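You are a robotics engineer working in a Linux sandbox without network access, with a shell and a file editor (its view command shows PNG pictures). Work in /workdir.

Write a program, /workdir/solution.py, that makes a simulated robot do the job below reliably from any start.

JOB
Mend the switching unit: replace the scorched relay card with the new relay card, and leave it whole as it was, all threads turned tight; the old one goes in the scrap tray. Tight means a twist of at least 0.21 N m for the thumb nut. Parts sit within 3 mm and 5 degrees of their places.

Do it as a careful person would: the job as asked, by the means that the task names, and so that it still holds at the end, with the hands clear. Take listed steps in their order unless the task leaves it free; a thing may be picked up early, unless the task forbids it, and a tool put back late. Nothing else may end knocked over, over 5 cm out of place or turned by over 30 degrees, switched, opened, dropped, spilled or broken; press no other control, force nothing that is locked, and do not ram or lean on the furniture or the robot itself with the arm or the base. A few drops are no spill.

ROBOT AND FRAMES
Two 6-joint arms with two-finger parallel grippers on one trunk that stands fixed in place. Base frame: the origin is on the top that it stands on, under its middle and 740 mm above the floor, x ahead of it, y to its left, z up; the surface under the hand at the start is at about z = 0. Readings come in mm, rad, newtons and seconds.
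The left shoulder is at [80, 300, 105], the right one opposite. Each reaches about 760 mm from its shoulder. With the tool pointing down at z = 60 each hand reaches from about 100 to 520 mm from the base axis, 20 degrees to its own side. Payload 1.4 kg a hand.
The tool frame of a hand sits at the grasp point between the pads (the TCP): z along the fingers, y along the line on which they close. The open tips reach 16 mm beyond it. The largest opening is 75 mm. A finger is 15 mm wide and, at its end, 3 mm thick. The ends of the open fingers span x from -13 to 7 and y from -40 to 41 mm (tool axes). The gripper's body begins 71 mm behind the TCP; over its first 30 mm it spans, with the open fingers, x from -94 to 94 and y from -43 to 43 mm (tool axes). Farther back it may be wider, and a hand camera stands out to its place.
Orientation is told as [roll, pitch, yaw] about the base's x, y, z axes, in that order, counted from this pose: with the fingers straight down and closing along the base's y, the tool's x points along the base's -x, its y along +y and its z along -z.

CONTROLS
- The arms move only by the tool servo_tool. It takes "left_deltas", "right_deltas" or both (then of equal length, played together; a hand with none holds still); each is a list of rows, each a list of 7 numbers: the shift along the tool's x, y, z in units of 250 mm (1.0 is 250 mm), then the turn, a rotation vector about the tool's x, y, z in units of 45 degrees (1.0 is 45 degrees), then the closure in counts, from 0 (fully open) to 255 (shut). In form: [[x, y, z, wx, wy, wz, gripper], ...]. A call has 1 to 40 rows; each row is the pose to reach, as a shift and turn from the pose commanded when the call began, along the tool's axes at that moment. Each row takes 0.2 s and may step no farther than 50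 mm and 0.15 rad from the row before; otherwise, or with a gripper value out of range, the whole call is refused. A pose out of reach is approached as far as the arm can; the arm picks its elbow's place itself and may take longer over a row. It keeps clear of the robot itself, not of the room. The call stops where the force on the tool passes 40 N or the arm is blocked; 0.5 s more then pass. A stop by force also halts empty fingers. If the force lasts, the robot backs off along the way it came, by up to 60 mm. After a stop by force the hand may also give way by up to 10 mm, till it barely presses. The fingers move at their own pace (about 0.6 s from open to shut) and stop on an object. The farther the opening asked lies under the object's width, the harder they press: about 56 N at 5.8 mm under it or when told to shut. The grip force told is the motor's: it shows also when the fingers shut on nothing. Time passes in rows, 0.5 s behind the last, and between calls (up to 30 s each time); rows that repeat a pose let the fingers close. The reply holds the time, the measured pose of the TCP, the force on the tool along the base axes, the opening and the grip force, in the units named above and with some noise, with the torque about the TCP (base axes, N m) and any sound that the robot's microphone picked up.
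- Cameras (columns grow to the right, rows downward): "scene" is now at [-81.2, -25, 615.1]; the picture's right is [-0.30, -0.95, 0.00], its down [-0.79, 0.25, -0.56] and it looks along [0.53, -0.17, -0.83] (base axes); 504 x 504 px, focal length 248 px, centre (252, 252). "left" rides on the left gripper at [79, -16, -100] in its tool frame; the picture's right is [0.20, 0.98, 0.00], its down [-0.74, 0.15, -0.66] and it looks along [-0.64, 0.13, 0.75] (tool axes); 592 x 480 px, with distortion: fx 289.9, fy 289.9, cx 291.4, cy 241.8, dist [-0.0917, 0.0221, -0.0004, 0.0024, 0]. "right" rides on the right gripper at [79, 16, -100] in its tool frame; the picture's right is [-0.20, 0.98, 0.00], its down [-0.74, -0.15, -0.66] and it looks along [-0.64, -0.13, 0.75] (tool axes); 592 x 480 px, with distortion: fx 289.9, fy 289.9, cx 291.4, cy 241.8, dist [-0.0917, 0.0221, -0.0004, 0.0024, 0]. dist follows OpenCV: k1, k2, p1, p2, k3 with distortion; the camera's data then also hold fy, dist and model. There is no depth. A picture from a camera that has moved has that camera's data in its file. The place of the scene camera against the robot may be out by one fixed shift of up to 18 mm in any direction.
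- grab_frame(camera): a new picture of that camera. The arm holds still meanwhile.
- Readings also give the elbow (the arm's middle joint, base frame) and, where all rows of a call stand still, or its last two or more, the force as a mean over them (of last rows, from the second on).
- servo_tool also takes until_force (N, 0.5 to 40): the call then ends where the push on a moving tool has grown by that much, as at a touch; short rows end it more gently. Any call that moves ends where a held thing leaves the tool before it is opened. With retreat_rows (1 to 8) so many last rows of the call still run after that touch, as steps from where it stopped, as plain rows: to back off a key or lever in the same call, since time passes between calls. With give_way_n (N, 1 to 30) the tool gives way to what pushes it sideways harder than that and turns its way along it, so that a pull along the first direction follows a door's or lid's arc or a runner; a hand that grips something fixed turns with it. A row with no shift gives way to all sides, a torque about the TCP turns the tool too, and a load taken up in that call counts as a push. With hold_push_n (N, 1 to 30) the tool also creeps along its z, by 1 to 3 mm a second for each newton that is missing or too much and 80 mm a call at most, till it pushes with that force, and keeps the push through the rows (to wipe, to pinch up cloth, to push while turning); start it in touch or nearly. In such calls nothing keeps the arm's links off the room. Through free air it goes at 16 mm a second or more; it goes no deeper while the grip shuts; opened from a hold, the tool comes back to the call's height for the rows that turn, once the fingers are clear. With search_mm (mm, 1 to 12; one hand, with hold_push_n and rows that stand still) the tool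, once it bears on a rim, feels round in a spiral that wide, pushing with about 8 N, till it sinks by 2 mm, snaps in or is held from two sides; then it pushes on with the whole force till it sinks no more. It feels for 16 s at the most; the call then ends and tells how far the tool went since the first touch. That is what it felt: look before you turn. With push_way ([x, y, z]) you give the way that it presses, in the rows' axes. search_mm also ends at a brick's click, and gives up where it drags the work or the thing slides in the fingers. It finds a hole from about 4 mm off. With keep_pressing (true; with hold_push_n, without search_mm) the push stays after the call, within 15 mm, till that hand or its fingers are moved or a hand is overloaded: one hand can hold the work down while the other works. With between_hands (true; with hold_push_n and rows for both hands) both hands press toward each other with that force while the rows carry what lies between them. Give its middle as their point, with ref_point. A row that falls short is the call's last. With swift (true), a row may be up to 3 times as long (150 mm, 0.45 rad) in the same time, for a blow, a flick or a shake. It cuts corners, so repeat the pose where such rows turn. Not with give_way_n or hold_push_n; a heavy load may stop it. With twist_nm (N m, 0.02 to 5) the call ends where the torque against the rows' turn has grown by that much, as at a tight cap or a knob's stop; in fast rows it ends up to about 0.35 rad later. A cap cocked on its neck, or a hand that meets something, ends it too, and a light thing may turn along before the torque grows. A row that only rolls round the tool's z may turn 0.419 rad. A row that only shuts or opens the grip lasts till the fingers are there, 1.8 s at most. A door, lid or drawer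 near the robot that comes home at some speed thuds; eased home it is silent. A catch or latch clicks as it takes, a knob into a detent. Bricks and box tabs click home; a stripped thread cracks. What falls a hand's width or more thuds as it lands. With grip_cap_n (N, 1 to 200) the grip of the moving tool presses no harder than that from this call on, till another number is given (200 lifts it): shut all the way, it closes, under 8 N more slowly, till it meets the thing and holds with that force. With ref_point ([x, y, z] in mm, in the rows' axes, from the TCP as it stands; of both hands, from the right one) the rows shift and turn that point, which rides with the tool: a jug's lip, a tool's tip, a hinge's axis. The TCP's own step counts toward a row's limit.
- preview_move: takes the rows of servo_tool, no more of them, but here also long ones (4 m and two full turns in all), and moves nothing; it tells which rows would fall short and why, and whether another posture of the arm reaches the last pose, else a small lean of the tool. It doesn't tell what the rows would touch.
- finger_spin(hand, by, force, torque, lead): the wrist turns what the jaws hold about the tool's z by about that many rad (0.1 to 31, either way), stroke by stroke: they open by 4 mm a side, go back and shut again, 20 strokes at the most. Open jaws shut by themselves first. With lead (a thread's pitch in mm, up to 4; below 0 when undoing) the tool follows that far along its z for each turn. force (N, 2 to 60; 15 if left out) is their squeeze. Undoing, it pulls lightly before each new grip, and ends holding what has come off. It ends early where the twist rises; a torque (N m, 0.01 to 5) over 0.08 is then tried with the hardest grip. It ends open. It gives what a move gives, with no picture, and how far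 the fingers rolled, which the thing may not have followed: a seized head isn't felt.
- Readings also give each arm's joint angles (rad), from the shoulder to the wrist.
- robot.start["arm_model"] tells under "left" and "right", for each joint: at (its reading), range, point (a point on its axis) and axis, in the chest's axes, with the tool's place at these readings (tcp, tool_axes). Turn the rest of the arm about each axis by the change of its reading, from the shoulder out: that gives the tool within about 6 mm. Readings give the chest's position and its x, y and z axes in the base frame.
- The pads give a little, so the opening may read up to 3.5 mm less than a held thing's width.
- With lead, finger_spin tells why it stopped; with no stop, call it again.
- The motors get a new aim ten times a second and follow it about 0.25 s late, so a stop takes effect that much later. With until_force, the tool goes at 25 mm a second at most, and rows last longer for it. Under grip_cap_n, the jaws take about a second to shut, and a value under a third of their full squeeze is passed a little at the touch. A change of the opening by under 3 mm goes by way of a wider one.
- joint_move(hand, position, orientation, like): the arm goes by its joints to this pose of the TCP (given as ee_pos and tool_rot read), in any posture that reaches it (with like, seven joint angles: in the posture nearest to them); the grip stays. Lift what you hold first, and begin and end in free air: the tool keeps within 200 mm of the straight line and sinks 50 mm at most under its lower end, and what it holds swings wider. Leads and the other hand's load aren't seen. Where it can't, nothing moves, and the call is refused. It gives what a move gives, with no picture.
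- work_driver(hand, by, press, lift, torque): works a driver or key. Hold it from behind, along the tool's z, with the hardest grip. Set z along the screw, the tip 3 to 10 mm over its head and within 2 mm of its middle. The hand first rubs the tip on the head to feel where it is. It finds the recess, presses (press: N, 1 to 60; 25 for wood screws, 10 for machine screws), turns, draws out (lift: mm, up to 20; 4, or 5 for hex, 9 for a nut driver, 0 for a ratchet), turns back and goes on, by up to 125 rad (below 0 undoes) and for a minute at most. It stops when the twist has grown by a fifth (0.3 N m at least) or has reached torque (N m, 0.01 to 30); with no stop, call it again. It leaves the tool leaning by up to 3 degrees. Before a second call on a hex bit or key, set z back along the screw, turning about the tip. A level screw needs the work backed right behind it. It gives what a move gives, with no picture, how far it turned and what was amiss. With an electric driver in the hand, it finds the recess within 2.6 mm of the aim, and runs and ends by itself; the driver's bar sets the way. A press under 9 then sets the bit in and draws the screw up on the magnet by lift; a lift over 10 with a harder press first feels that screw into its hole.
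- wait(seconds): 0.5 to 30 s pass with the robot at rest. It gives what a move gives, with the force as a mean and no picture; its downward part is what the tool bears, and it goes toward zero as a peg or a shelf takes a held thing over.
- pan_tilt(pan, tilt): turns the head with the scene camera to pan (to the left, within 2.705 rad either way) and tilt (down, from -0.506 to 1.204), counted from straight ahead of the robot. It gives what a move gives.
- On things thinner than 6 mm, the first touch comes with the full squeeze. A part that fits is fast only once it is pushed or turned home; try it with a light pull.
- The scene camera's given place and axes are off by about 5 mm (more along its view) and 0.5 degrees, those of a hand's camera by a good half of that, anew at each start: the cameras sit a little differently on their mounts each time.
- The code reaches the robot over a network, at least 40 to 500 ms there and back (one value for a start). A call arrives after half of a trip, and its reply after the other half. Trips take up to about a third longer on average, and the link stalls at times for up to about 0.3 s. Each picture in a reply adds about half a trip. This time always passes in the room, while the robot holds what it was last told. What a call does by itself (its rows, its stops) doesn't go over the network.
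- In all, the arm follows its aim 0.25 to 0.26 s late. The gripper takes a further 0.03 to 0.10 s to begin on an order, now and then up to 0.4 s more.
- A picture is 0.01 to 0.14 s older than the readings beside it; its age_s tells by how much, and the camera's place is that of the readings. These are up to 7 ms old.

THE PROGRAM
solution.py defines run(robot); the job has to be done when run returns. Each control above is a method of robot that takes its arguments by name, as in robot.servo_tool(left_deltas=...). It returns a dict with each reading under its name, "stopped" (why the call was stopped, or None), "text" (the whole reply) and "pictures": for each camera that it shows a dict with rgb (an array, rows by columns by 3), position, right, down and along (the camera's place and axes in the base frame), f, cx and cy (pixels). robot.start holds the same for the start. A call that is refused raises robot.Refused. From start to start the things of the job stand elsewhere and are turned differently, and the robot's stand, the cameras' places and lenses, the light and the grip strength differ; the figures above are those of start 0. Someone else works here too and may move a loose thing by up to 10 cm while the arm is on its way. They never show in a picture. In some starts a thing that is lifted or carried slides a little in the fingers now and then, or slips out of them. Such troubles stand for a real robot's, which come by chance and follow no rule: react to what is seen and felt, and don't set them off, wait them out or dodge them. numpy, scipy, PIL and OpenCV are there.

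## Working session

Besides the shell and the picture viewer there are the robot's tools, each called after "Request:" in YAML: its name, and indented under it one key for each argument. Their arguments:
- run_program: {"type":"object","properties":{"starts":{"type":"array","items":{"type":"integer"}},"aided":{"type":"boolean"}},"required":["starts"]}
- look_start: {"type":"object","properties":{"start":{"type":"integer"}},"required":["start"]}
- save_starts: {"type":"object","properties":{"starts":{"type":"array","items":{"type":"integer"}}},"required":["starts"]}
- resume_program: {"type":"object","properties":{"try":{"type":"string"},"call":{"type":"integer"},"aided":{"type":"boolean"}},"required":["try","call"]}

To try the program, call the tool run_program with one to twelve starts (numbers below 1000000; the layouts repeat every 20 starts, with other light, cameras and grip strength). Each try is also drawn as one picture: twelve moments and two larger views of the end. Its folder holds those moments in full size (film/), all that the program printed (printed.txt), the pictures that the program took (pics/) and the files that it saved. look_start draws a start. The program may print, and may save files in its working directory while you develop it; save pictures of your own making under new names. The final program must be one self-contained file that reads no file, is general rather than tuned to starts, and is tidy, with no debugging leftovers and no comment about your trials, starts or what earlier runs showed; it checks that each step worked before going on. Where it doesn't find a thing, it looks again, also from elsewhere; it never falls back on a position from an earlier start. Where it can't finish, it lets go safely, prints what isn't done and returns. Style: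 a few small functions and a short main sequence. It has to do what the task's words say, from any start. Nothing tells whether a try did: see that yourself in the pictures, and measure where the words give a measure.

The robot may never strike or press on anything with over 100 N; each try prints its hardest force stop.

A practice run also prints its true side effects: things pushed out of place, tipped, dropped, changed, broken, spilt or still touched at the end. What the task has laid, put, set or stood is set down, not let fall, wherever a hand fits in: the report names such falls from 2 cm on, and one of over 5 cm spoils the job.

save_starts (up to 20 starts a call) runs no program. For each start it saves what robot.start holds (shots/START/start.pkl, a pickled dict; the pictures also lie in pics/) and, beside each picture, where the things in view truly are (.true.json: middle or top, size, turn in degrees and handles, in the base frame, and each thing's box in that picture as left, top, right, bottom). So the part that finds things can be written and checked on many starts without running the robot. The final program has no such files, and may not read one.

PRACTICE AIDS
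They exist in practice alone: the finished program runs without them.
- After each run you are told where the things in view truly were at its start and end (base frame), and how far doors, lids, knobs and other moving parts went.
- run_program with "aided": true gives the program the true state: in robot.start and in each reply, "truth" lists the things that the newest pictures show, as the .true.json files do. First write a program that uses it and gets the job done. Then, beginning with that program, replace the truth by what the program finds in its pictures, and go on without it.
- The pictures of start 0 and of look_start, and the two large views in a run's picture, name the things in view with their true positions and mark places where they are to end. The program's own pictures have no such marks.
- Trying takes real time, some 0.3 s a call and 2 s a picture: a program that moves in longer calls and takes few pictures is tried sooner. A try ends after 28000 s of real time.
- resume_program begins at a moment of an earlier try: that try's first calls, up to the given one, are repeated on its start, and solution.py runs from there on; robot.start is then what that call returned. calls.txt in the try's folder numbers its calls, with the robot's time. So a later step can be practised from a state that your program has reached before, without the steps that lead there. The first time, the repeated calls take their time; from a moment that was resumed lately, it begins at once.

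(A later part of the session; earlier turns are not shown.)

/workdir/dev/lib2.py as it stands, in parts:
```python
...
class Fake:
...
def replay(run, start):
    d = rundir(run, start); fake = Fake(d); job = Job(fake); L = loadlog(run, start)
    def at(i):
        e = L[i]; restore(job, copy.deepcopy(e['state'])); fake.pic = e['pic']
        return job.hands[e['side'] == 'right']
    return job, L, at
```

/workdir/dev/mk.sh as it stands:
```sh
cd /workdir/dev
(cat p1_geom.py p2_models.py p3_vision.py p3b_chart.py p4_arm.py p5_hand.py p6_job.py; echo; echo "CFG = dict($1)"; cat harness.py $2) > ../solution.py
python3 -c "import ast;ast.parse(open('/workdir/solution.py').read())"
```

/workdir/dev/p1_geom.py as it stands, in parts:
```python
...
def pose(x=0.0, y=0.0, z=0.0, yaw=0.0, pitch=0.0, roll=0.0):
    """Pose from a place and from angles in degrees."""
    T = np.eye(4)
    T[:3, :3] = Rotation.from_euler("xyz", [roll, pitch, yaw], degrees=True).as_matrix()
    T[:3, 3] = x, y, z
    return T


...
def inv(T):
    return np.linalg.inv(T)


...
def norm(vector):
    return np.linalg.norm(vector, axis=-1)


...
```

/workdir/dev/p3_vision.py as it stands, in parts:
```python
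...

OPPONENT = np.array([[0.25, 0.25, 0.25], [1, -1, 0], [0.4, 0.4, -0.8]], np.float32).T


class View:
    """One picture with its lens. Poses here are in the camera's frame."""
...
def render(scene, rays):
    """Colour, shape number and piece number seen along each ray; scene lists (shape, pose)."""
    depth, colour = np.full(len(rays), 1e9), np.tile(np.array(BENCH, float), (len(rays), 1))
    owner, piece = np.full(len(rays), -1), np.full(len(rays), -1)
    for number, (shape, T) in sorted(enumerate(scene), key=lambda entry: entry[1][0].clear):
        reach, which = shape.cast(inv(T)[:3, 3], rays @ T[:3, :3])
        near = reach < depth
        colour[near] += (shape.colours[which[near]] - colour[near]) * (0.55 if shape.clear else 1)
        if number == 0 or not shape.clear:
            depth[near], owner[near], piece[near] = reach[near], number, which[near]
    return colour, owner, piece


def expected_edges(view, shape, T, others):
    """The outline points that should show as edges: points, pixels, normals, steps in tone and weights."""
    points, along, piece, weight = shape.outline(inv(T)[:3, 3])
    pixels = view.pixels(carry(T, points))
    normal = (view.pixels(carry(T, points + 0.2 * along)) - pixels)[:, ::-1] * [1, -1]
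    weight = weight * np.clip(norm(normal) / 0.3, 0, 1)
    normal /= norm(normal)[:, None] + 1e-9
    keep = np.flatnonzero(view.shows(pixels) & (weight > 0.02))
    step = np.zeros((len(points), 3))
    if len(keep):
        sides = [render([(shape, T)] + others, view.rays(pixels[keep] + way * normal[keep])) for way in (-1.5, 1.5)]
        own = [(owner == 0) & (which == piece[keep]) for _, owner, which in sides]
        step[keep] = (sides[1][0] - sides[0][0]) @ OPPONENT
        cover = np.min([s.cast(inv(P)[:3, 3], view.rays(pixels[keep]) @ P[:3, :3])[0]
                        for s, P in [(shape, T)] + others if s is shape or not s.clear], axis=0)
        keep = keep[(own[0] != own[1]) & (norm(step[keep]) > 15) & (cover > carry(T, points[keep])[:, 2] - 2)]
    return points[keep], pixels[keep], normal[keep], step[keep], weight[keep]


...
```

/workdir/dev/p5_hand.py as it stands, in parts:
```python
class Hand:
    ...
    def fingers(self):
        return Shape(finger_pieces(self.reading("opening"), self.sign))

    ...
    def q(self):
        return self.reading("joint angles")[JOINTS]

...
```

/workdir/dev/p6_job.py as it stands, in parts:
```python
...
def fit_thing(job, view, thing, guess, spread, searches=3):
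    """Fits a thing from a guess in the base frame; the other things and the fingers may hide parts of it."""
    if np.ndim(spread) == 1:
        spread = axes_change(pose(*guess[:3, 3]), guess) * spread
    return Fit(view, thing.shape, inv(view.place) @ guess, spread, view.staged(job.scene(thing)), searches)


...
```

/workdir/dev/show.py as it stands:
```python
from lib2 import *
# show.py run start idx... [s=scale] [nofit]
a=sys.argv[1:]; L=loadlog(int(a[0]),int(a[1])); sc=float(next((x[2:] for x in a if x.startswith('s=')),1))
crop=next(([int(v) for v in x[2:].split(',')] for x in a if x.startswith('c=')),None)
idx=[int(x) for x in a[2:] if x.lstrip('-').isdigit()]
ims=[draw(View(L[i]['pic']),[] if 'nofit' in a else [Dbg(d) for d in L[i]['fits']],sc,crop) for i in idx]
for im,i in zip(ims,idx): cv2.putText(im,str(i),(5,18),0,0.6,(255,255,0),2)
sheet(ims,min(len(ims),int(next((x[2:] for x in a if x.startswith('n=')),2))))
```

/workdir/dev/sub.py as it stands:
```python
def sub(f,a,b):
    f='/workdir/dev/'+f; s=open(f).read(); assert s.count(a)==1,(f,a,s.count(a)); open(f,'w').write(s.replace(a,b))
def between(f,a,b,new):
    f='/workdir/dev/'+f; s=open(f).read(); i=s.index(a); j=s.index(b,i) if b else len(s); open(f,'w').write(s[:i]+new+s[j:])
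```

Request:
run_program:
  starts: [100,101,111,104,112,113,114,115,116,117,118,119]
  aided: true

```text
start 100: the program ran to its end; ended at 905 s after 387 calls; force stops 0; side effects: none; picture: runs/020_start100/film.png
truly, at the start (base frame, mm): relay card middle [286.0, 124.0, 18.0], turned 172.0 degrees; clear guard middle [238.0, -92.0, 68.0], turned -90.0 degrees; link plug middle [238.0, -40.0, 50.0], turned -90.0 degrees; thumb nut middle [238.0, 6.0, 79.0], turned -90.0 degrees; link plug middle [238.0, -144.0, 50.0], turned -90.0 degrees; thumb nut middle [238.0, -190.0, 79.0], turned -90.0 degrees; scorched relay card middle [238.0, -92.0, 41.0], turned -90.0 degrees; scrap tray top [285.0, -374.0, 4.0], turned -117.0 degrees; scrap tray middle [285.0, -374.0, 15.0], turned -117.0 degrees; leaflet middle [494.0, -28.0, 133.0], turned -83.0 degrees
truly, at the end (base frame, mm): relay card middle [238.0, -92.0, 41.0], turned -90.0 degrees; clear guard middle [429.0, -417.0, 4.0], turned -120.0 degrees; link plug middle [83.0, 107.0, 12.0], turned 142.0 degrees; thumb nut middle [128.0, -83.0, 8.0], turned -159.0 degrees; link plug middle [147.0, -143.0, 13.0], turned -60.0 degrees; thumb nut middle [361.0, -190.0, 8.0], turned 37.0 degrees; scorched relay card middle [286.0, -375.0, 15.0], turned -117.0 degrees; scrap tray top [285.0, -374.0, 4.0], turned -117.0 degrees; scrap tray middle [285.0, -374.0, 15.0], turned -117.0 degrees; leaflet middle [494.0, -28.0, 133.0], turned -83.0 degrees
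Mishap: the left link plug slipped out of the fingers.
Mishap: the left hand was held up on its way.
Mishap: the left hand was held up on its way.
Mishap: the left link plug does not lie right between the fingers.
Mishap: the left link plug does not lie right between the fingers.
Mishap: the left link plug does not lie right between the fingers.
Not done: putting in the left link plug; putting in the right link plug; putting in the guard; screwing on the left thumb nut; screwing on the right thumb nut; finding the unit, the tray and the new card
calls 387 pics 82 real 1085 cpu 254 last step 11

start 101: the program ran to its end; ended at 1076 s after 460 calls; force stops 0; side effects: none; picture: runs/020_start101/film.png
truly, at the start (base frame, mm): relay card middle [403.0, 280.0, 17.0], turned -56.0 degrees; clear guard middle [338.0, 8.0, 68.0], turned -90.0 degrees; link plug middle [338.0, 60.0, 50.0], turned -90.0 degrees; thumb nut middle [338.0, 106.0, 79.0], turned -90.0 degrees; link plug middle [338.0, -44.0, 50.0], turned -90.0 degrees; thumb nut middle [338.0, -90.0, 79.0], turned -90.0 degrees; scorched relay card middle [338.0, 8.0, 41.0], turned -90.0 degrees; scrap tray top [200.0, -209.0, 4.0], turned -98.0 degrees; scrap tray middle [200.0, -209.0, 15.0], turned -98.0 degrees; leaflet middle [577.0, -123.0, 133.0], turned -97.0 degrees
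truly, at the end (base frame, mm): relay card middle [403.0, 280.0, 17.0], turned -56.0 degrees; clear guard middle [232.0, 24.0, 4.0], turned -90.0 degrees; link plug middle [164.0, 38.0, 13.0], turned -90.0 degrees; thumb nut middle [155.0, 110.0, 8.0], turned 22.0 degrees; link plug middle [186.0, -31.0, 16.0], turned -176.0 degrees; thumb nut middle [155.0, -67.0, 8.0], turned 4.0 degrees; scorched relay card middle [338.0, 8.0, 41.0], turned -90.0 degrees; scrap tray top [200.0, -209.0, 4.0], turned -98.0 degrees; scrap tray middle [200.0, -209.0, 15.0], turned -98.0 degrees; leaflet middle [577.0, -123.0, 133.0], turned -97.0 degrees
Mishap: the right link plug slipped out of the fingers.
Mishap: the right link plug is no longer where it was.
Mishap: the right link plug is nowhere to be seen.
Mishap: the right link plug is no longer where it was.
Mishap: the right link plug is no longer where it was.
Mishap: the right link plug is no longer where it was.
Not done: taking off the right link plug; scrapping the scorched relay card; putting in the new relay card; putting in the left link plug; putting in the right link plug; putting in the guard; screwing on the left thumb nut; screwing on the right thumb nut; finding the unit, the tray and the new card
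calls 460 pics 105 real 1139 cpu 245 last step 8

start 111: the program ran to its end; ended at 1066 s after 592 calls; force stops 0; side effects: none; picture: runs/020_start111/film.png
truly, at the start (base frame, mm): relay card middle [206.0, 112.0, 18.0], turned -163.0 degrees; clear guard middle [238.0, -92.0, 68.0], turned -90.0 degrees; link plug middle [238.0, -40.0, 50.0], turned -90.0 degrees; thumb nut middle [238.0, 6.0, 79.0], turned -90.0 degrees; link plug middle [238.0, -144.0, 50.0], turned -90.0 degrees; thumb nut middle [238.0, -190.0, 79.0], turned -90.0 degrees; scorched relay card middle [238.0, -92.0, 41.0], turned -90.0 degrees; scrap tray top [309.0, -384.0, 4.0], turned -71.0 degrees; scrap tray middle [309.0, -384.0, 15.0], turned -71.0 degrees; leaflet middle [476.0, -29.0, 133.0], turned -75.0 degrees
truly, at the end (base frame, mm): relay card middle [238.0, -92.0, 41.0], turned -90.0 degrees; clear guard middle [238.0, -93.0, 67.0], turned -90.0 degrees; link plug middle [238.0, -40.0, 50.0], turned 90.0 degrees; thumb nut middle [238.0, 6.0, 79.0], turned -33.0 degrees; link plug middle [238.0, -144.0, 50.0], turned -90.0 degrees; thumb nut middle [238.0, -190.0, 79.0], turned 86.0 degrees; scorched relay card middle [306.0, -386.0, 15.0], turned 108.0 degrees; scrap tray top [309.0, -384.0, 4.0], turned -71.0 degrees; scrap tray middle [309.0, -384.0, 15.0], turned -71.0 degrees; leaflet middle [476.0, -29.0, 133.0], turned -75.0 degrees
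Mishap: the right thumb nut slipped out of the fingers.
Mishap: the left link plug is no longer where it was.
The switching unit is mended.
calls 592 pics 117 real 1017 cpu 138 last step 16

start 104: the program ran to its end; ended at 834 s after 491 calls; force stops 0; side effects: none; picture: runs/020_start104/film.png
truly, at the start (base frame, mm): relay card middle [296.0, 238.0, 13.0], turned 103.0 degrees; clear guard middle [238.0, -92.0, 68.0], turned -90.0 degrees; link plug middle [238.0, -40.0, 50.0], turned -90.0 degrees; thumb nut middle [238.0, 6.0, 79.0], turned -90.0 degrees; link plug middle [238.0, -144.0, 50.0], turned -90.0 degrees; thumb nut middle [238.0, -190.0, 79.0], turned -90.0 degrees; scorched relay card middle [238.0, -92.0, 41.0], turned -90.0 degrees; scrap tray middle [191.0, -411.0, 15.0], turned -92.0 degrees; leaflet middle [448.0, -72.0, 133.0], turned -100.0 degrees
truly, at the end (base frame, mm): relay card middle [238.0, -92.0, 41.0], turned -90.0 degrees; clear guard middle [325.0, 182.0, 4.0], turned -90.0 degrees; link plug middle [238.0, -40.0, 50.0], turned -90.0 degrees; thumb nut middle [128.0, 71.0, 8.0], turned -24.0 degrees; link plug middle [238.0, -144.0, 50.0], turned -90.0 degrees; thumb nut middle [290.0, -300.0, 8.0], turned -172.0 degrees; scorched relay card middle [190.0, -410.0, 15.0], turned -92.0 degrees; scrap tray top [191.0, -411.0, 4.0], turned -92.0 degrees; scrap tray middle [191.0, -411.0, 15.0], turned -92.0 degrees; leaflet middle [448.0, -72.0, 133.0], turned -100.0 degrees
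Mishap: the guard does not lie right between the fingers.
Mishap: the guard does not lie right between the fingers.
Mishap: there is no safe way to move the guard.
Mishap: there is no safe way to move the guard.
Mishap: there is no safe way to move the guard.
Mishap: there is no safe way to move the guard.
Not done: putting in the guard; screwing on the left thumb nut; screwing on the right thumb nut; finding the unit, the tray and the new card
calls 491 pics 112 real 876 cpu 129 last step 13

start 112: the program ran to its end; ended at 1019 s after 599 calls; force stops 0; side effects: none; picture: runs/020_start112/film.png
truly, at the start (base frame, mm): relay card middle [330.0, 309.0, 17.0], turned 151.0 degrees; clear guard middle [338.0, -42.0, 68.0], turned -90.0 degrees; link plug middle [338.0, 10.0, 50.0], turned -90.0 degrees; thumb nut middle [338.0, 56.0, 79.0], turned -90.0 degrees; link plug middle [338.0, -94.0, 50.0], turned -90.0 degrees; thumb nut middle [338.0, -140.0, 79.0], turned -90.0 degrees; scorched relay card middle [338.0, -42.0, 41.0], turned -90.0 degrees; scrap tray top [259.0, -326.0, 4.0], turned -73.0 degrees; scrap tray middle [259.0, -326.0, 15.0], turned -73.0 degrees; leaflet middle [574.0, -87.0, 133.0], turned -87.0 degrees
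truly, at the end (base frame, mm): relay card middle [338.0, -41.0, 41.0], turned -90.0 degrees; clear guard middle [337.0, -43.0, 67.0], turned -90.0 degrees; link plug middle [338.0, 10.0, 50.0], turned -90.0 degrees; thumb nut middle [338.0, 56.0, 79.0], turned 27.0 degrees; link plug middle [338.0, -94.0, 50.0], turned -90.0 degrees; thumb nut middle [338.0, -140.0, 79.0], turned 44.0 degrees; scorched relay card middle [258.0, -328.0, 15.0], turned -73.0 degrees; scrap tray top [259.0, -326.0, 4.0], turned -73.0 degrees; scrap tray middle [259.0, -326.0, 15.0], turned -73.0 degrees
Mishap: the right link plug slipped out of the fingers.
Mishap: the right link plug is no longer where it was.
The switching unit is mended.
calls 599 pics 122 real 1062 cpu 141 last step 16

start 113: the program ran to its end; ended at 1394 s after 730 calls; force stops 0; side effects: none; picture: runs/020_start113/film.png
truly, at the start (base frame, mm): relay card middle [277.0, 339.0, 17.0], turned 153.0 degrees; clear guard middle [338.0, 8.0, 68.0], turned -90.0 degrees; link plug middle [338.0, 60.0, 50.0], turned -90.0 degrees; thumb nut middle [338.0, 106.0, 79.0], turned -90.0 degrees; link plug middle [338.0, -44.0, 50.0], turned -90.0 degrees; thumb nut middle [338.0, -90.0, 79.0], turned -90.0 degrees; scorched relay card middle [338.0, 8.0, 41.0], turned -90.0 degrees; scrap tray top [404.0, -255.0, 4.0], turned -83.0 degrees; scrap tray middle [404.0, -255.0, 15.0], turned -83.0 degrees; leaflet middle [610.0, -33.0, 133.0], turned -96.0 degrees
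truly, at the end (base frame, mm): relay card middle [338.0, 8.0, 41.0], turned -90.0 degrees; clear guard middle [337.0, 7.0, 67.0], turned -90.0 degrees; link plug middle [338.0, 60.0, 50.0], turned -90.0 degrees; thumb nut middle [338.0, 106.0, 79.0], turned -154.0 degrees; link plug middle [338.0, -44.0, 50.0], turned 90.0 degrees; thumb nut middle [338.0, -90.0, 79.0], turned 11.0 degrees; scorched relay card middle [403.0, -255.0, 15.0], turned -84.0 degrees; scrap tray top [404.0, -255.0, 4.0], turned -83.0 degrees; scrap tray middle [404.0, -255.0, 15.0], turned -83.0 degrees
Mishap: the left thumb nut slipped out of the fingers.
Mishap: the left thumb nut is no longer where it was.
The switching unit is mended.
calls 730 pics 156 real 1347 cpu 203 last step 16

start 114: the program ran to its end; ended at 802 s after 347 calls; force stops 0; side effects: none; picture: runs/020_start114/film.png
truly, at the start (base frame, mm): relay card middle [350.0, 271.0, 17.0], turned -9.0 degrees; clear guard middle [288.0, 58.0, 68.0], turned -90.0 degrees; link plug middle [288.0, 110.0, 50.0], turned -90.0 degrees; thumb nut middle [288.0, 156.0, 79.0], turned -90.0 degrees; link plug middle [288.0, 6.0, 50.0], turned -90.0 degrees; thumb nut middle [288.0, -40.0, 79.0], turned -90.0 degrees; scorched relay card middle [288.0, 58.0, 41.0], turned -90.0 degrees; scrap tray top [220.0, -243.0, 4.0], turned -95.0 degrees; scrap tray middle [220.0, -243.0, 15.0], turned -95.0 degrees; leaflet middle [509.0, -3.0, 133.0], turned -89.0 degrees
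truly, at the end (base frame, mm): relay card middle [288.0, 58.0, 41.0], turned -90.0 degrees; clear guard middle [173.0, 58.0, 4.0], turned -90.0 degrees; link plug middle [82.0, -6.0, 13.0], turned -114.0 degrees; thumb nut middle [215.0, 239.0, 8.0], turned 40.0 degrees; link plug middle [118.0, -110.0, 13.0], turned -90.0 degrees; thumb nut middle [179.0, -111.0, 8.0], turned 50.0 degrees; scorched relay card middle [218.0, -246.0, 15.0], turned -95.0 degrees; scrap tray top [220.0, -243.0, 4.0], turned -95.0 degrees; scrap tray middle [220.0, -243.0, 15.0], turned -95.0 degrees; leaflet middle [509.0, -3.0, 133.0], turned -89.0 degrees
Mishap: the left link plug slipped out of the fingers.
Mishap: there is no safe way to move the left link plug.
Mishap: there is no safe way to move the left link plug.
Mishap: there is no safe way to move the left link plug.
Mishap: there is no safe way to move the left link plug.
Mishap: there is no safe way to move the left link plug.
Not done: putting in the left link plug; putting in the right link plug; putting in the guard; screwing on the left thumb nut; screwing on the right thumb nut; finding the unit, the tray and the new card
calls 347 pics 74 real 964 cpu 198 last step 11

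start 115: the program ran to its end; ended at 994 s after 599 calls; force stops 0; side effects: none; picture: runs/020_start115/film.png
truly, at the start (base frame, mm): relay card middle [392.0, 357.0, 18.0], turned -166.0 degrees; clear guard middle [338.0, 58.0, 68.0], turned -90.0 degrees; link plug middle [338.0, 110.0, 50.0], turned -90.0 degrees; thumb nut middle [338.0, 156.0, 79.0], turned -90.0 degrees; link plug middle [338.0, 6.0, 50.0], turned -90.0 degrees; thumb nut middle [338.0, -40.0, 79.0], turned -90.0 degrees; scorched relay card middle [338.0, 58.0, 41.0], turned -90.0 degrees; scrap tray top [211.0, -208.0, 4.0], turned -93.0 degrees; scrap tray middle [211.0, -208.0, 15.0], turned -93.0 degrees; leaflet middle [571.0, 67.0, 133.0], turned -73.0 degrees
truly, at the end (base frame, mm): relay card middle [338.0, 58.0, 41.0], turned -90.0 degrees; clear guard middle [338.0, 58.0, 67.0], turned -90.0 degrees; link plug middle [338.0, 110.0, 50.0], turned -90.0 degrees; thumb nut middle [338.0, 156.0, 79.0], turned -5.0 degrees; link plug middle [338.0, 6.0, 50.0], turned -90.0 degrees; thumb nut middle [338.0, -40.0, 79.0], turned -19.0 degrees; scorched relay card middle [210.0, -208.0, 15.0], turned -93.0 degrees; scrap tray top [211.0, -208.0, 4.0], turned -93.0 degrees; scrap tray middle [211.0, -208.0, 15.0], turned -93.0 degrees
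Mishap: the left thumb nut slipped out of the fingers.
The switching unit is mended.
calls 599 pics 119 real 797 cpu 76 last step 16

start 116: the program ran to its end; ended at 1095 s after 544 calls; force stops 0; side effects: none; picture: runs/020_start116/film.png
truly, at the start (base frame, mm): relay card middle [363.0, 220.0, 20.0], turned 97.0 degrees; clear guard middle [338.0, 8.0, 68.0], turned -90.0 degrees; link plug middle [338.0, 60.0, 50.0], turned -90.0 degrees; thumb nut middle [338.0, 106.0, 79.0], turned -90.0 degrees; link plug middle [338.0, -44.0, 50.0], turned -90.0 degrees; thumb nut middle [338.0, -90.0, 79.0], turned -90.0 degrees; scorched relay card middle [338.0, 8.0, 41.0], turned -90.0 degrees; scrap tray top [276.0, -307.0, 4.0], turned -94.0 degrees; scrap tray middle [276.0, -307.0, 15.0], turned -94.0 degrees; leaflet middle [591.0, -100.0, 133.0], turned -81.0 degrees
truly, at the end (base frame, mm): relay card middle [338.0, 8.0, 41.0], turned -90.0 degrees; clear guard middle [338.0, 9.0, 68.0], turned -90.0 degrees; link plug middle [338.0, 60.0, 50.0], turned -90.0 degrees; thumb nut middle [152.0, 268.0, 14.0], turned -3.0 degrees; link plug middle [338.0, -44.0, 50.0], turned -90.0 degrees; thumb nut middle [228.0, -155.0, 8.0], turned 36.0 degrees; scorched relay card middle [276.0, -306.0, 15.0], turned -94.0 degrees; scrap tray top [276.0, -307.0, 4.0], turned -94.0 degrees; scrap tray middle [276.0, -307.0, 15.0], turned -94.0 degrees; leaflet middle [591.0, -100.0, 133.0], turned -81.0 degrees
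Mishap: the left thumb nut slipped out of the fingers.
Mishap: the left thumb nut is nowhere to be seen.
Mishap: the left thumb nut is nowhere to be seen.
Mishap: the left thumb nut is nowhere to be seen.
Mishap: the left thumb nut is nowhere to be seen.
Mishap: the left thumb nut is nowhere to be seen.
Not done: screwing on the left thumb nut; screwing on the right thumb nut; finding the unit, the tray and the new card
calls 544 pics 130 real 1095 cpu 165 last step 14

start 117: the program ran to its end; ended at 917 s after 569 calls; force stops 0; side effects: none; picture: runs/020_start117/film.png
truly, at the start (base frame, mm): relay card middle [420.0, 272.0, 11.0], turned 95.0 degrees; clear guard middle [338.0, -42.0, 68.0], turned -90.0 degrees; link plug middle [338.0, 10.0, 50.0], turned -90.0 degrees; thumb nut middle [338.0, 56.0, 79.0], turned -90.0 degrees; link plug middle [338.0, -94.0, 50.0], turned -90.0 degrees; thumb nut middle [338.0, -140.0, 79.0], turned -90.0 degrees; scorched relay card middle [338.0, -42.0, 41.0], turned -90.0 degrees; scrap tray top [292.0, -310.0, 4.0], turned -85.0 degrees; scrap tray middle [292.0, -310.0, 15.0], turned -85.0 degrees; leaflet middle [596.0, -39.0, 133.0], turned -94.0 degrees
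truly, at the end (base frame, mm): relay card middle [338.0, -41.0, 41.0], turned -90.0 degrees; clear guard middle [339.0, -43.0, 67.0], turned -90.0 degrees; link plug middle [338.0, 10.0, 50.0], turned -90.0 degrees; thumb nut middle [338.0, 56.0, 79.0], turned 14.0 degrees; link plug middle [338.0, -94.0, 50.0], turned -90.0 degrees; thumb nut middle [338.0, -140.0, 79.0], turned 55.0 degrees; scorched relay card middle [292.0, -308.0, 15.0], turned -86.0 degrees; scrap tray top [292.0, -310.0, 4.0], turned -85.0 degrees; scrap tray middle [292.0, -310.0, 15.0], turned -85.0 degrees
Mishap: the left thumb nut slipped out of the fingers.
The switching unit is mended.
calls 569 pics 114 real 736 cpu 75 last step 16

start 118: the program ran to its end; ended at 1147 s after 615 calls; force stops 0; side effects: none; picture: runs/020_start118/film.png
truly, at the start (base frame, mm): relay card middle [330.0, 134.0, 13.0], turned -32.0 degrees; clear guard middle [288.0, -42.0, 68.0], turned -90.0 degrees; link plug middle [288.0, 10.0, 50.0], turned -90.0 degrees; thumb nut middle [288.0, 56.0, 79.0], turned -90.0 degrees; link plug middle [288.0, -94.0, 50.0], turned -90.0 degrees; thumb nut middle [288.0, -140.0, 79.0], turned -90.0 degrees; scorched relay card middle [288.0, -42.0, 41.0], turned -90.0 degrees; scrap tray top [300.0, -322.0, 4.0], turned -84.0 degrees; scrap tray middle [300.0, -322.0, 15.0], turned -84.0 degrees; leaflet middle [530.0, -123.0, 133.0], turned -92.0 degrees
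truly, at the end (base frame, mm): relay card middle [288.0, -42.0, 41.0], turned -90.0 degrees; clear guard middle [289.0, -43.0, 67.0], turned -90.0 degrees; link plug middle [288.0, 10.0, 50.0], turned -90.0 degrees; thumb nut middle [288.0, 56.0, 79.0], turned -36.0 degrees; link plug middle [288.0, -94.0, 50.0], turned -90.0 degrees; thumb nut middle [288.0, -140.0, 79.0], turned -109.0 degrees; scorched relay card middle [305.0, -324.0, 15.0], turned -85.0 degrees; scrap tray top [300.0, -322.0, 4.0], turned -84.0 degrees; scrap tray middle [300.0, -322.0, 15.0], turned -84.0 degrees; leaflet middle [530.0, -123.0, 133.0], turned -92.0 degrees
Mishap: the guard slipped out of the fingers.
Mishap: the left thumb nut slipped out of the fingers.
Mishap: the left thumb nut is no longer where it was.
Mishap: the left thumb nut does not lie right between the fingers.
The switching unit is mended.
calls 615 pics 131 real 976 cpu 117 last step 16

start 119: the program ran to its end; ended at 1189 s after 674 calls; force stops 0; side effects: none; picture: runs/020_start119/film.png
truly, at the start (base frame, mm): relay card middle [363.0, 238.0, 13.0], turned -179.0 degrees; clear guard middle [288.0, -42.0, 68.0], turned -90.0 degrees; link plug middle [288.0, 10.0, 50.0], turned -90.0 degrees; thumb nut middle [288.0, 56.0, 79.0], turned -90.0 degrees; link plug middle [288.0, -94.0, 50.0], turned -90.0 degrees; thumb nut middle [288.0, -140.0, 79.0], turned -90.0 degrees; scorched relay card middle [288.0, -42.0, 41.0], turned -90.0 degrees; scrap tray top [389.0, -363.0, 4.0], turned -94.0 degrees; scrap tray middle [389.0, -363.0, 15.0], turned -94.0 degrees; leaflet middle [519.0, -34.0, 133.0], turned -98.0 degrees
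truly, at the end (base frame, mm): relay card middle [288.0, -42.0, 41.0], turned -90.0 degrees; clear guard middle [289.0, -43.0, 67.0], turned -90.0 degrees; link plug middle [288.0, 10.0, 50.0], turned 91.0 degrees; thumb nut middle [288.0, 56.0, 79.0], turned 7.0 degrees; link plug middle [288.0, -94.0, 50.0], turned 90.0 degrees; thumb nut middle [288.0, -140.0, 79.0], turned -77.0 degrees; scorched relay card middle [388.0, -364.0, 15.0], turned -95.0 degrees; scrap tray top [389.0, -363.0, 4.0], turned -94.0 degrees; scrap tray middle [389.0, -363.0, 15.0], turned -94.0 degrees; leaflet middle [519.0, -34.0, 133.0], turned -98.0 degrees
Mishap: the left link plug slipped out of the fingers.
Mishap: the right link plug does not lie right between the fingers.
The switching unit is mended.
calls 674 pics 137 real 1173 cpu 147 last step 16
```

```bash
cd /workdir/dev; cat > ev.sh <<'E'
# ev.sh run start from-pattern lines : events only
echo "#### $1 $2"; awk "/$3/{p=1} p" /workdir/runs/$1_start$2/dev.txt | grep -v "unit q\| rest \| go [0-9]* \[.*op [0-9.]* *$\|<go [0-9]* \[.*op [0-9.]* *$\|travel [0-9]* \[.*op [0-9.]* *$\|let_go\|==== " | sed 's/  */ /g; s/move<pass_through<//; s/\[ /[/g; s/array(//g; s/ F \[[^]]*\] Mz [-0-9.]*//; s/<search<.*//; s/<pick<.*//; s/-0\. /0 /g; s/\. / /g; s/\.,/,/g' | cut -c1-170 | head -$4
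E
grep "plan guard" /workdir/runs/020_start104/dev.txt | sed 's/  */ /g' | head -1; sh ev.sh 020 104 "step 13" 34
```

```text
 plan guard 5.5 left [ -0. 48.6 17.3 0. -14. -90. ] [144. -84. 0. 0. 0. -0.2]
#### 020 104
347 t565 R rest 24 [223 -462.6 172.8 0.4 -3.1 -44.9] op 38.9 
350 PIC 72 left look<close_look
 guard q0.59 n146 [-107.1 4.3 0.3 -0.7 -0.2 -0.8] d [-0.4 0.3 0.6 -0.4 -0.3 -0.3] err [-0.1 -0.6 0.3] true yaw 0.0 tilt 0
!!!! SEARCH guard
351 t575 L rest 17 [289.2 280.2 167.9 0.2 -2.1 -4.2] op 75.2 
352 PIC 73 scene survey<charts
355 PIC 74 right look<look_at
 identify True trace [-106.6 4.1 0 ] [([-107, 5, 4.]), -90.0, 0)]
 guard q1.00 n207 [-106.7 3.6 -0.6 0.6 0.3 -0.1] d [0 0 0 0 0 0.] err [0.3 -1.4 -0.6] true yaw 0.0 tilt 0
 plan guard 16.7 left [0 48.6 17.3 0 -14 -90 ] [247.2 -91.3 64 0 0 -0.2]
356 t594 R rest 22 [224.8 -461.5 169 -0.2 -3.2 -44.3] op 75.1 
360 PIC 75 left look<reach_round
 guard q0.66 n172 [-106.4 4.1 -0.7 -0.3 0.4 -0.5] d [0.3 0.5 -0.1 -0.9 0.1 -0.4] err [0.6 -0.9 -0.7] true yaw 0.0 tilt 0
363 t604 L jaws<take_hold<pick 1 [142.4 -38.4 16.3 -0.1 -14.6 -90.7] op 55.3 
364 PIC 76 left look<take_hold
 guard q0.61 n165 [-106.3 3.8 -0.1 -0.3 0.3 -1.1] d [0.1 -0.3 0.6 0 -0.1 -0.6] err [-0.3 -0.2 -0.1] true yaw -1.0 tilt 0
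 guard q0.29 n113 [-109.9 3 7.3 -8.1 0.2 -4.9] d [-3.5 -1.1 8.1 -7.8 0.2 -4.4] err [-3.8 -0.4 7.3] true yaw -1.0 tilt 0
!!!! TROUBLE the guard does not lie right between the fingers
!!!! SEARCH guard
367 t611 L rest 18 [290.1 282.1 170.7 -0.2 -1.8 -4.2] op 71.5 
368 PIC 77 scene survey<charts
371 PIC 78 right look<look_at
 identify True trace [-105.8 4.2 0 ] [([-106, 4, 4.]), -91.0, 0)]
 guard q0.99 n209 [-105.6 3.3 -0.6 0.6 0.3 -0.7] d [0 0 0 0 0 0.] err [0.4 -0.8 -0.6] true yaw -1.0 tilt 0
 plan guard 12.9 left [0 48.6 17.3 0 -14 -90 ] [247.2 -91.3 64 0 0 -0.2]
372 t629 R rest 22 [223 -461.3 168.1 -0.1 -3.3 -44.7] op 75.1 
377 PIC 79 left look<reach_round
 guard q0.62 n165 [-105.5 3.9 -0.8 -0.2 0.3 -1.1] d [0.1 0.6 -0.2 -0.8 0 -0.4] err [0.5 -0.1 -0.8] true yaw -1.0 tilt 0
381 t641 L jaws<take_hold<pick 1 [144 -39.7 16.6 -0.2 -14.4 -91.1] op 55.2 
382 PIC 80 left look<take_hold
 guard q0.60 n158 [-105.1 4 0.4 -0.2 0.2 -1.3] d [0.4 0.1 1.2 0 -0.1 -0.2] err [0 0 0.4] true yaw -1.0 tilt 0
 guard q0.41 n100 [-108.6 4 7.9 -6 0.3 -4.1] d [-3.1 0.1 8.7 -5.8 0.4 -3 ] err [-3.6 0.4 7.9] true yaw -1.0 tilt 0
!!!! TROUBLE the guard does not lie right between the fingers
385 t647 L rest 18 [287.4 284 171.9 -0.3 -2.5 -4.4] op 71.3 
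```

```bash
cd /workdir/dev; sh ev.sh 020 104 "step 13" 60 | tail -25; python3 show.py 20 104 72 76 82 s=1 n=3; cp ../pics/a.png ../pics/b.png; python3 show.py 20 104 72 76 82 s=1 n=3 nofit; python3 -c "
import cv2,numpy as np
cv2.imwrite('/workdir/pics/a.png',np.vstack([cv2.imread('/workdir/pics/b.png')[:380],cv2.imread('/workdir/pics/a.png')[:380]]))"; cat > t26.py <<'E'
import re,glob,sys,collections,numpy as np
Q=collections.defaultdict(list)
for f in [f for r in sys.argv[1:] for f in glob.glob('/workdir/runs/%s_*/dev.txt'%r)]:
    tag=''
    for l in open(f):
        if 'PIC' in l: tag=l.split()[4].replace('look<','',1).split('<')[0]
        m=re.match(r'\s+(.*) q([\d.]+) n(\d+).* err \[(.*?)\]',l)
        if m: Q[m.group(1).replace('left ','').replace('right ',''),tag,np.abs(np.array(m.group(4).split(),float)).max()<7].append(float(m.group(2)))
for k in sorted(Q): print(*k,len(Q[k]),np.sort(Q[k])[:5] if k[2] else np.sort(Q[k])[-5:],np.median(Q[k]).round(2))
E
python3 t26.py 017 019 | grep -v "leaflet\|tray"
```

```text
386 PIC 81 scene survey<charts
389 PIC 82 right look<look_at
 identify True trace [-103.3 7 0 ] [([-105, 4, 4.]), -91.0, 0)]
 guard q0.90 n256 [-104.8 3.4 -0.9 -0.5 -0.5 179 ] d [0 0 0 0 0 -0.] err [0.2 -0.7 -0.9] true yaw -1.0 tilt 0
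 plan guard 360.5 right [0 41.4 17.3 0 14 -90 ] [247.2 -91.3 64 0 0 -0.2]
390 t666 R rest 24 [224.3 -463 168.8 -0.2 -3.6 -44.6] op 75.1 
391 PIC 83 scene survey<lay_aside
394 PIC 84 left look<close_look
 guard q0.66 n184 [-105.2 3.5 0.1 0.7 -0.4 178.5] d [-0.4 0.1 0.9 -1.2 -0.1 -0.5] err [-0.2 -0.5 0.1] true yaw -1.0 tilt 0
 plan guard 2.3 left [0 -45 16.3 0 0 90 ] [336 180 0 0 0 179.8]
397 PIC 85 left look<reach_round
 guard q0.77 n184 [-105 3.8 -0.1 0.6 -0.5 178.6] d [0.2 0.3 -0.2 0.2 0.1 0.1] err [0 -0.2 -0.1] true yaw -1.0 tilt 0
400 t690 L jaws<take_hold<pick 1 [144 -42.3 15.3 -0.4 -0.5 -91.6] op 55.6 
401 PIC 86 left look<take_hold
 guard q0.71 n155 [-104.9 3.3 -0.4 0.5 -0.5 178.5] d [0.1 -0.4 -0.3 0.1 0 -0.1] err [0.2 0.4 -0.4] true yaw -1.0 tilt 0
406 PIC 87 left look<hover<set_down<lay_aside
 guard q0.77 n169 [89.2 271.5 40.3 0.2 0.2 -179.9] d [0.1 0 -0.3 0.2 0 0.1] err [0.2 -1.5 0.3] true yaw 0.0 tilt 0
408 t703 L move<lower<set_down 7 [336.7 224.7 17.1 -0.1 0 -90.1] op 55.6 stopped in row 6 (left hand): the force on the tool changed by as much as was asked; the commande
411 PIC 88 left look<set_down<lay_aside<pick
 guard q0.69 n195 [87.7 271.9 0.6 -0.3 0.2 -179.8] d [-0.8 0.9 0.6 0.3 -0.2 0.1] err [-0.3 0.9 0.6] true yaw 0.0 tilt 0
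 plan guard 160.5 left [0 45 16.3 0 0 -90 ] [247.2 -91.3 64 0 0 -0.2]
!!!! TROUBLE there is no safe way to move the guard
414 PIC 89 left look<close_look
 guard q0.78 n214 [88.3 271 0.8 -0.3 -0.1 180 ] d [0.5 -0.9 0.2 0 0.3 -0.2] err [0.3 0 0.8] true yaw 0.0 tilt 0
 plan guard 162.5 left [0 45 16.3 0 0 -90 ] [247.2 -91.3 64 0 0 -0.2]
guard close_look True 48 [0.63 0.64 0.66 0.73 0.75] 0.92
guard hover True 25 [0.64 0.67 0.74 0.74 0.76] 0.83
guard line_up True 64 [0.79 0.81 0.81 0.81 0.81] 0.92
guard press_home True 44 [0.71 0.86 0.86 0.88 0.89] 0.93
guard put_in True 44 [0.87 0.87 0.88 0.88 0.88] 0.93
guard reach_round True 48 [0.65 0.69 0.69 0.7  0.71] 0.9
guard set_down True 25 [0.63 0.64 0.66 0.67 0.69] 0.86
guard take_hold True 48 [0.64 0.67 0.7  0.7  0.71] 0.91
link plug close_look False 5 [0.   0.   0.   0.01 0.18] 0.0
link plug close_look True 93 [0.72 0.73 0.74 0.76 0.78] 0.89
link plug hover True 48 [0.86 0.88 0.88 0.89 0.89] 0.94
link plug line_up True 115 [0.74 0.76 0.77 0.78 0.79] 0.86
link plug press_home True 88 [0.74 0.77 0.77 0.82 0.82] 0.88
link plug put_in True 88 [0.81 0.82 0.84 0.84 0.85] 0.93
link plug reach_round True 93 [0.76 0.76 0.78 0.79 0.79] 0.9
link plug set_down True 48 [0.75 0.76 0.76 0.78 0.79] 0.86
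link plug take_hold True 92 [0.67 0.69 0.7  0.74 0.75] 0.87
new relay card close_look False 1 [0.5] 0.5
new relay card close_look True 51 [0.4  0.44 0.46 0.46 0.48] 0.72
new relay card hover True 3 [0.88 0.9  0.95] 0.9
new relay card line_up True 70 [0.63 0.65 0.66 0.7  0.72] 0.84
new relay card press_home True 48 [0.64 0.66 0.7  0.71 0.72] 0.82
new relay card put_in True 46 [0.67 0.67 0.7  0.7  0.73] 0.86
new relay card reach_round True 26 [0.69 0.77 0.78 0.78 0.79] 0.86
new relay card set_down True 3 [0.88 0.89 0.97] 0.89
new relay card survey False 2 [0.6  0.62] 0.61
new relay card survey True 22 [0.54 0.57 0.57 0.57 0.59] 0.68
new relay card take_hold True 27 [0.6  0.6  0.69 0.71 0.72] 0.8
scorched relay card close_look True 96 [0.51 0.51 0.54 0.55 0.57] 0.72
scorched relay card hover True 49 [0.71 0.75 0.81 0.82 0.84] 0.91
scorched relay card reach_round True 24 [0.66 0.78 0.79 0.81 0.84] 0.91
scorched relay card set_down True 24 [0.82 0.87 0.89 0.89 0.9 ] 0.96
scorched relay card take_hold True 25 [0.54 0.55 0.8  0.82 0.82] 0.89
thumb nut close_look True 46 [0.95 0.96 0.96 0.96 0.96] 1.0
thumb nut hover False 1 [0.91] 0.91
thumb nut hover True 47 [0.7  0.73 0.76 0.76 0.77] 0.87
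thumb nut line_up True 146 [0.63 0.67 0.67 0.7  0.72] 0.86
thumb nut press_home True 102 [0.69 0.73 0.73 0.76 0.76] 0.88
thumb nut put_in True 88 [0.93 0.93 0.93 0.93 0.93] 0.98
thumb nut reach_round False 2 [0. 0.] 0.0
thumb nut reach_round True 44 [0.83 0.9  0.93 0.93 0.94] 0.99
thumb nut rise_of True 272 [0.67 0.84 0.9  0.91 0.92] 0.98
thumb nut set_down True 48 [0.93 0.95 0.95 0.95 0.95] 0.99
thumb nut take_hold True 45 [0.62 0.67 0.69 0.71 0.71] 0.86
```

View /workdir/pics/a.png

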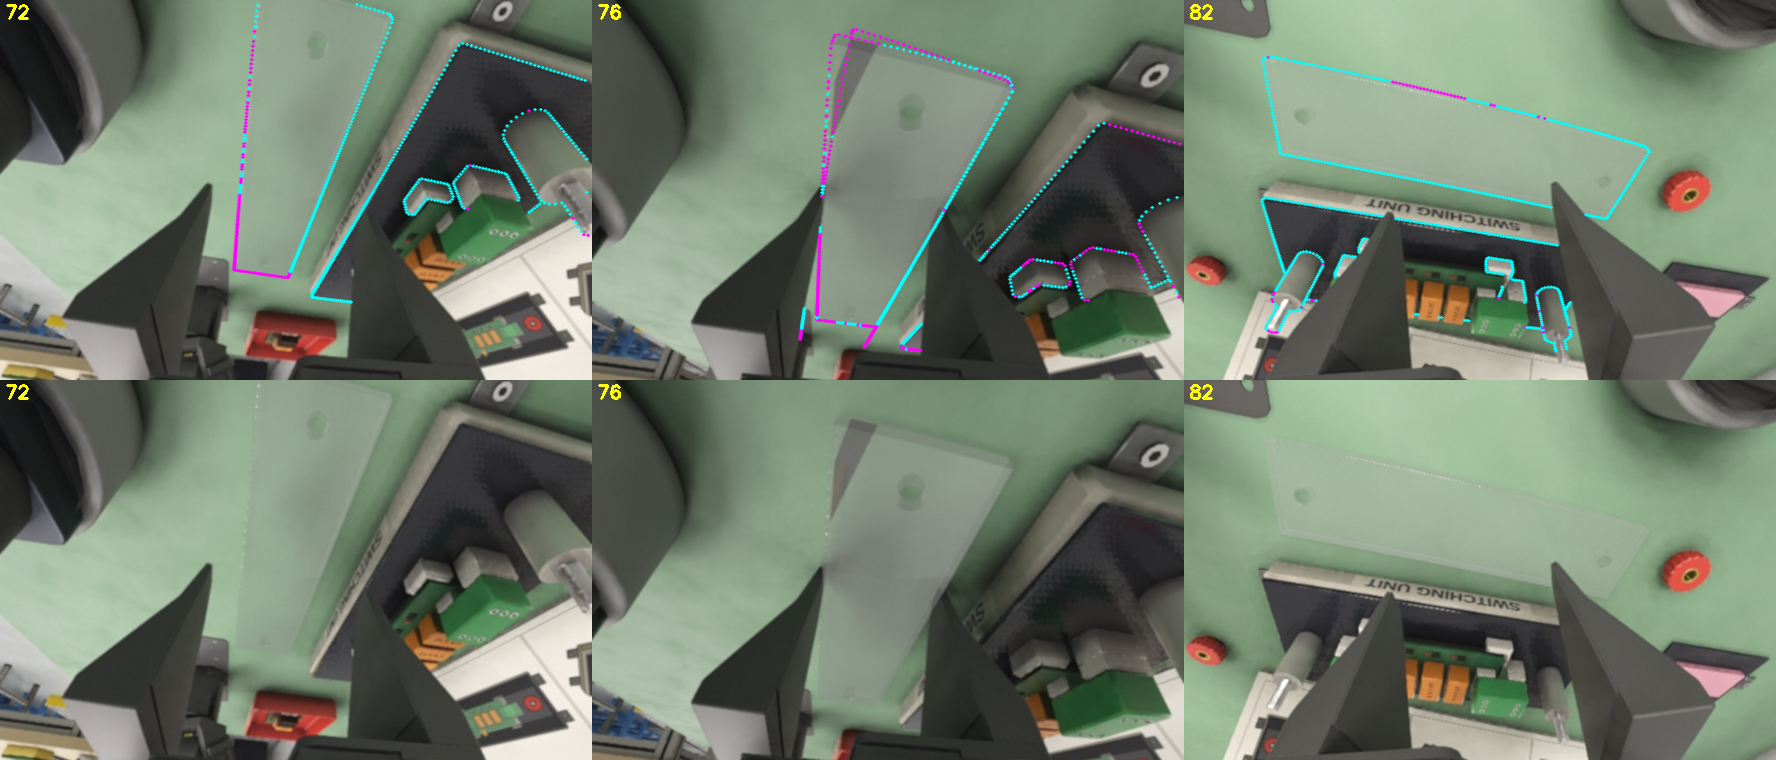

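```bash
cd /workdir/dev; python3 - <<'E'
from sub import *
sub('p3_vision.py','(0.55 if shape.clear else 1)','(HAZE if shape.clear else 1)')
sub('p3_vision.py','(norm(step[keep]) > 15)','(norm(step[keep]) > 12)')
sub('p3_vision.py','np.float32).T\n','np.float32).T\nHAZE = 0.55  # how much a clear thing veils what is behind it\n')
E
cat > t27.py <<'E'
import lib2
from lib2 import *
import collections
S=collections.defaultdict(list); C=[(0.55,(185,188,195)),(0.4,(165,165,168)),(0.32,(165,165,168)),(0.4,(150,150,153)),(0.33,(150,150,153))]
ds=sorted(glob.glob('/workdir/runs/019_*')+glob.glob('/workdir/runs/020_*'))[int(sys.argv[1])::2]
for d in ds:
    run,s=int(d.split('/')[-1][:3]),int(d.split('start')[1]); job,L,at=replay(run,s); tag=None
    for l in open(d+'/dev.txt'):
        if ' PIC ' in l: i=int(l.split()[2]); tag=l.split()[4]
        if tag and l.startswith('     guard q') and any(k in tag for k in('take_hold','close_look','press_home')):
            e=L[i]; h=at(i); v=View(e['pic']); v.place=h.pose@h.mount; v.foreground=[(h.fingers(),inv(h.mount))]; tag=None
            for c in C:
                lib2.HAZE=c[0]; job.guard.shape.colours[:]=c[1]; P=job.guard.pose
                S[P[2,3]>30,c].append([fit_thing(job,v,job.guard,P@pose(x,y),sp).quality for x,y,sp in((0,0,[2,2,2,1.5,1.5,2]),(-35,0,[7,7,4,6,6,7]),(0,50,[7,7,4,6,6,7]))])
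for k in sorted(S): a=np.array(S[k]); print(k,len(a),np.sort(a[:,0])[:4],np.median(a[:,0]).round(2),'false',np.sort(a[:,1])[-3:],np.sort(a[:,2])[-3:])
E
(python3 t27.py 0 > o0 2>&1 & python3 t27.py 1 >o1 2>&1; wait); cat o0 o1
```

```text
(False, (0.32, (165, 165, 168))) 32 [0.   0.76 0.76 0.77] 0.97 false [0.16 0.23 0.36] [0.08 0.67 0.68]
(False, (0.33, (150, 150, 153))) 32 [0.   0.82 0.84 0.85] 0.98 false [0.11 0.15 0.4 ] [0.04 0.06 0.06]
(False, (0.4, (150, 150, 153))) 32 [0.   0.81 0.82 0.84] 0.98 false [0.11 0.11 0.35] [0.04 0.06 0.06]
(False, (0.4, (165, 165, 168))) 32 [0.   0.75 0.76 0.76] 0.95 false [0.13 0.23 0.35] [0.06 0.08 0.69]
(False, (0.55, (185, 188, 195))) 32 [0.   0.59 0.63 0.65] 0.8 false [0.16 0.19 0.32] [0.12 0.38 0.59]
(True, (0.32, (165, 165, 168))) 40 [0.71 0.72 0.78 0.81] 0.96 false [0.54 0.55 0.58] [0.89 0.91 0.92]
(True, (0.33, (150, 150, 153))) 40 [0.7  0.75 0.78 0.81] 0.92 false [0.53 0.54 0.54] [0.89 0.89 0.9 ]
(True, (0.4, (150, 150, 153))) 40 [0.71 0.77 0.77 0.81] 0.92 false [0.54 0.54 0.59] [0.89 0.9  0.9 ]
(True, (0.4, (165, 165, 168))) 40 [0.74 0.77 0.78 0.78] 0.91 false [0.52 0.53 0.57] [0.89 0.89 0.9 ]
(True, (0.55, (185, 188, 195))) 40 [0.82 0.82 0.84 0.84] 0.93 false [0.55 0.55 0.58] [0.84 0.87 0.89]
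(False, (0.32, (165, 165, 168))) 22 [0.81 0.92 0.92 0.93] 0.99 false [0.08 0.1  0.1 ] [0.06 0.07 0.07]
(False, (0.33, (150, 150, 153))) 22 [0.89 0.94 0.96 0.97] 0.99 false [0.09 0.1  0.11] [0.07 0.07 0.09]
(False, (0.4, (150, 150, 153))) 22 [0.9  0.94 0.96 0.97] 0.99 false [0.1  0.11 0.12] [0.06 0.07 0.09]
(False, (0.4, (165, 165, 168))) 22 [0.8  0.91 0.92 0.93] 0.99 false [0.07 0.11 0.12] [0.07 0.07 0.11]
(False, (0.55, (185, 188, 195))) 22 [0.72 0.78 0.79 0.79] 0.91 false [0.1  0.11 0.12] [0.06 0.07 0.69]
(True, (0.32, (165, 165, 168))) 44 [0.73 0.79 0.87 0.88] 0.98 false [0.51 0.53 0.57] [0.89 0.91 0.93]
(True, (0.33, (150, 150, 153))) 44 [0.72 0.78 0.81 0.87] 0.92 false [0.52 0.54 0.58] [0.87 0.88 0.88]
(True, (0.4, (150, 150, 153))) 44 [0.69 0.73 0.78 0.81] 0.92 false [0.51 0.53 0.55] [0.87 0.88 0.88]
(True, (0.4, (165, 165, 168))) 44 [0.68 0.73 0.79 0.81] 0.92 false [0.53 0.56 0.58] [0.87 0.87 0.88]
(True, (0.55, (185, 188, 195))) 44 [0.72 0.74 0.78 0.86] 0.95 false [0.54 0.55 0.56] [0.86 0.86 0.9 ]
```

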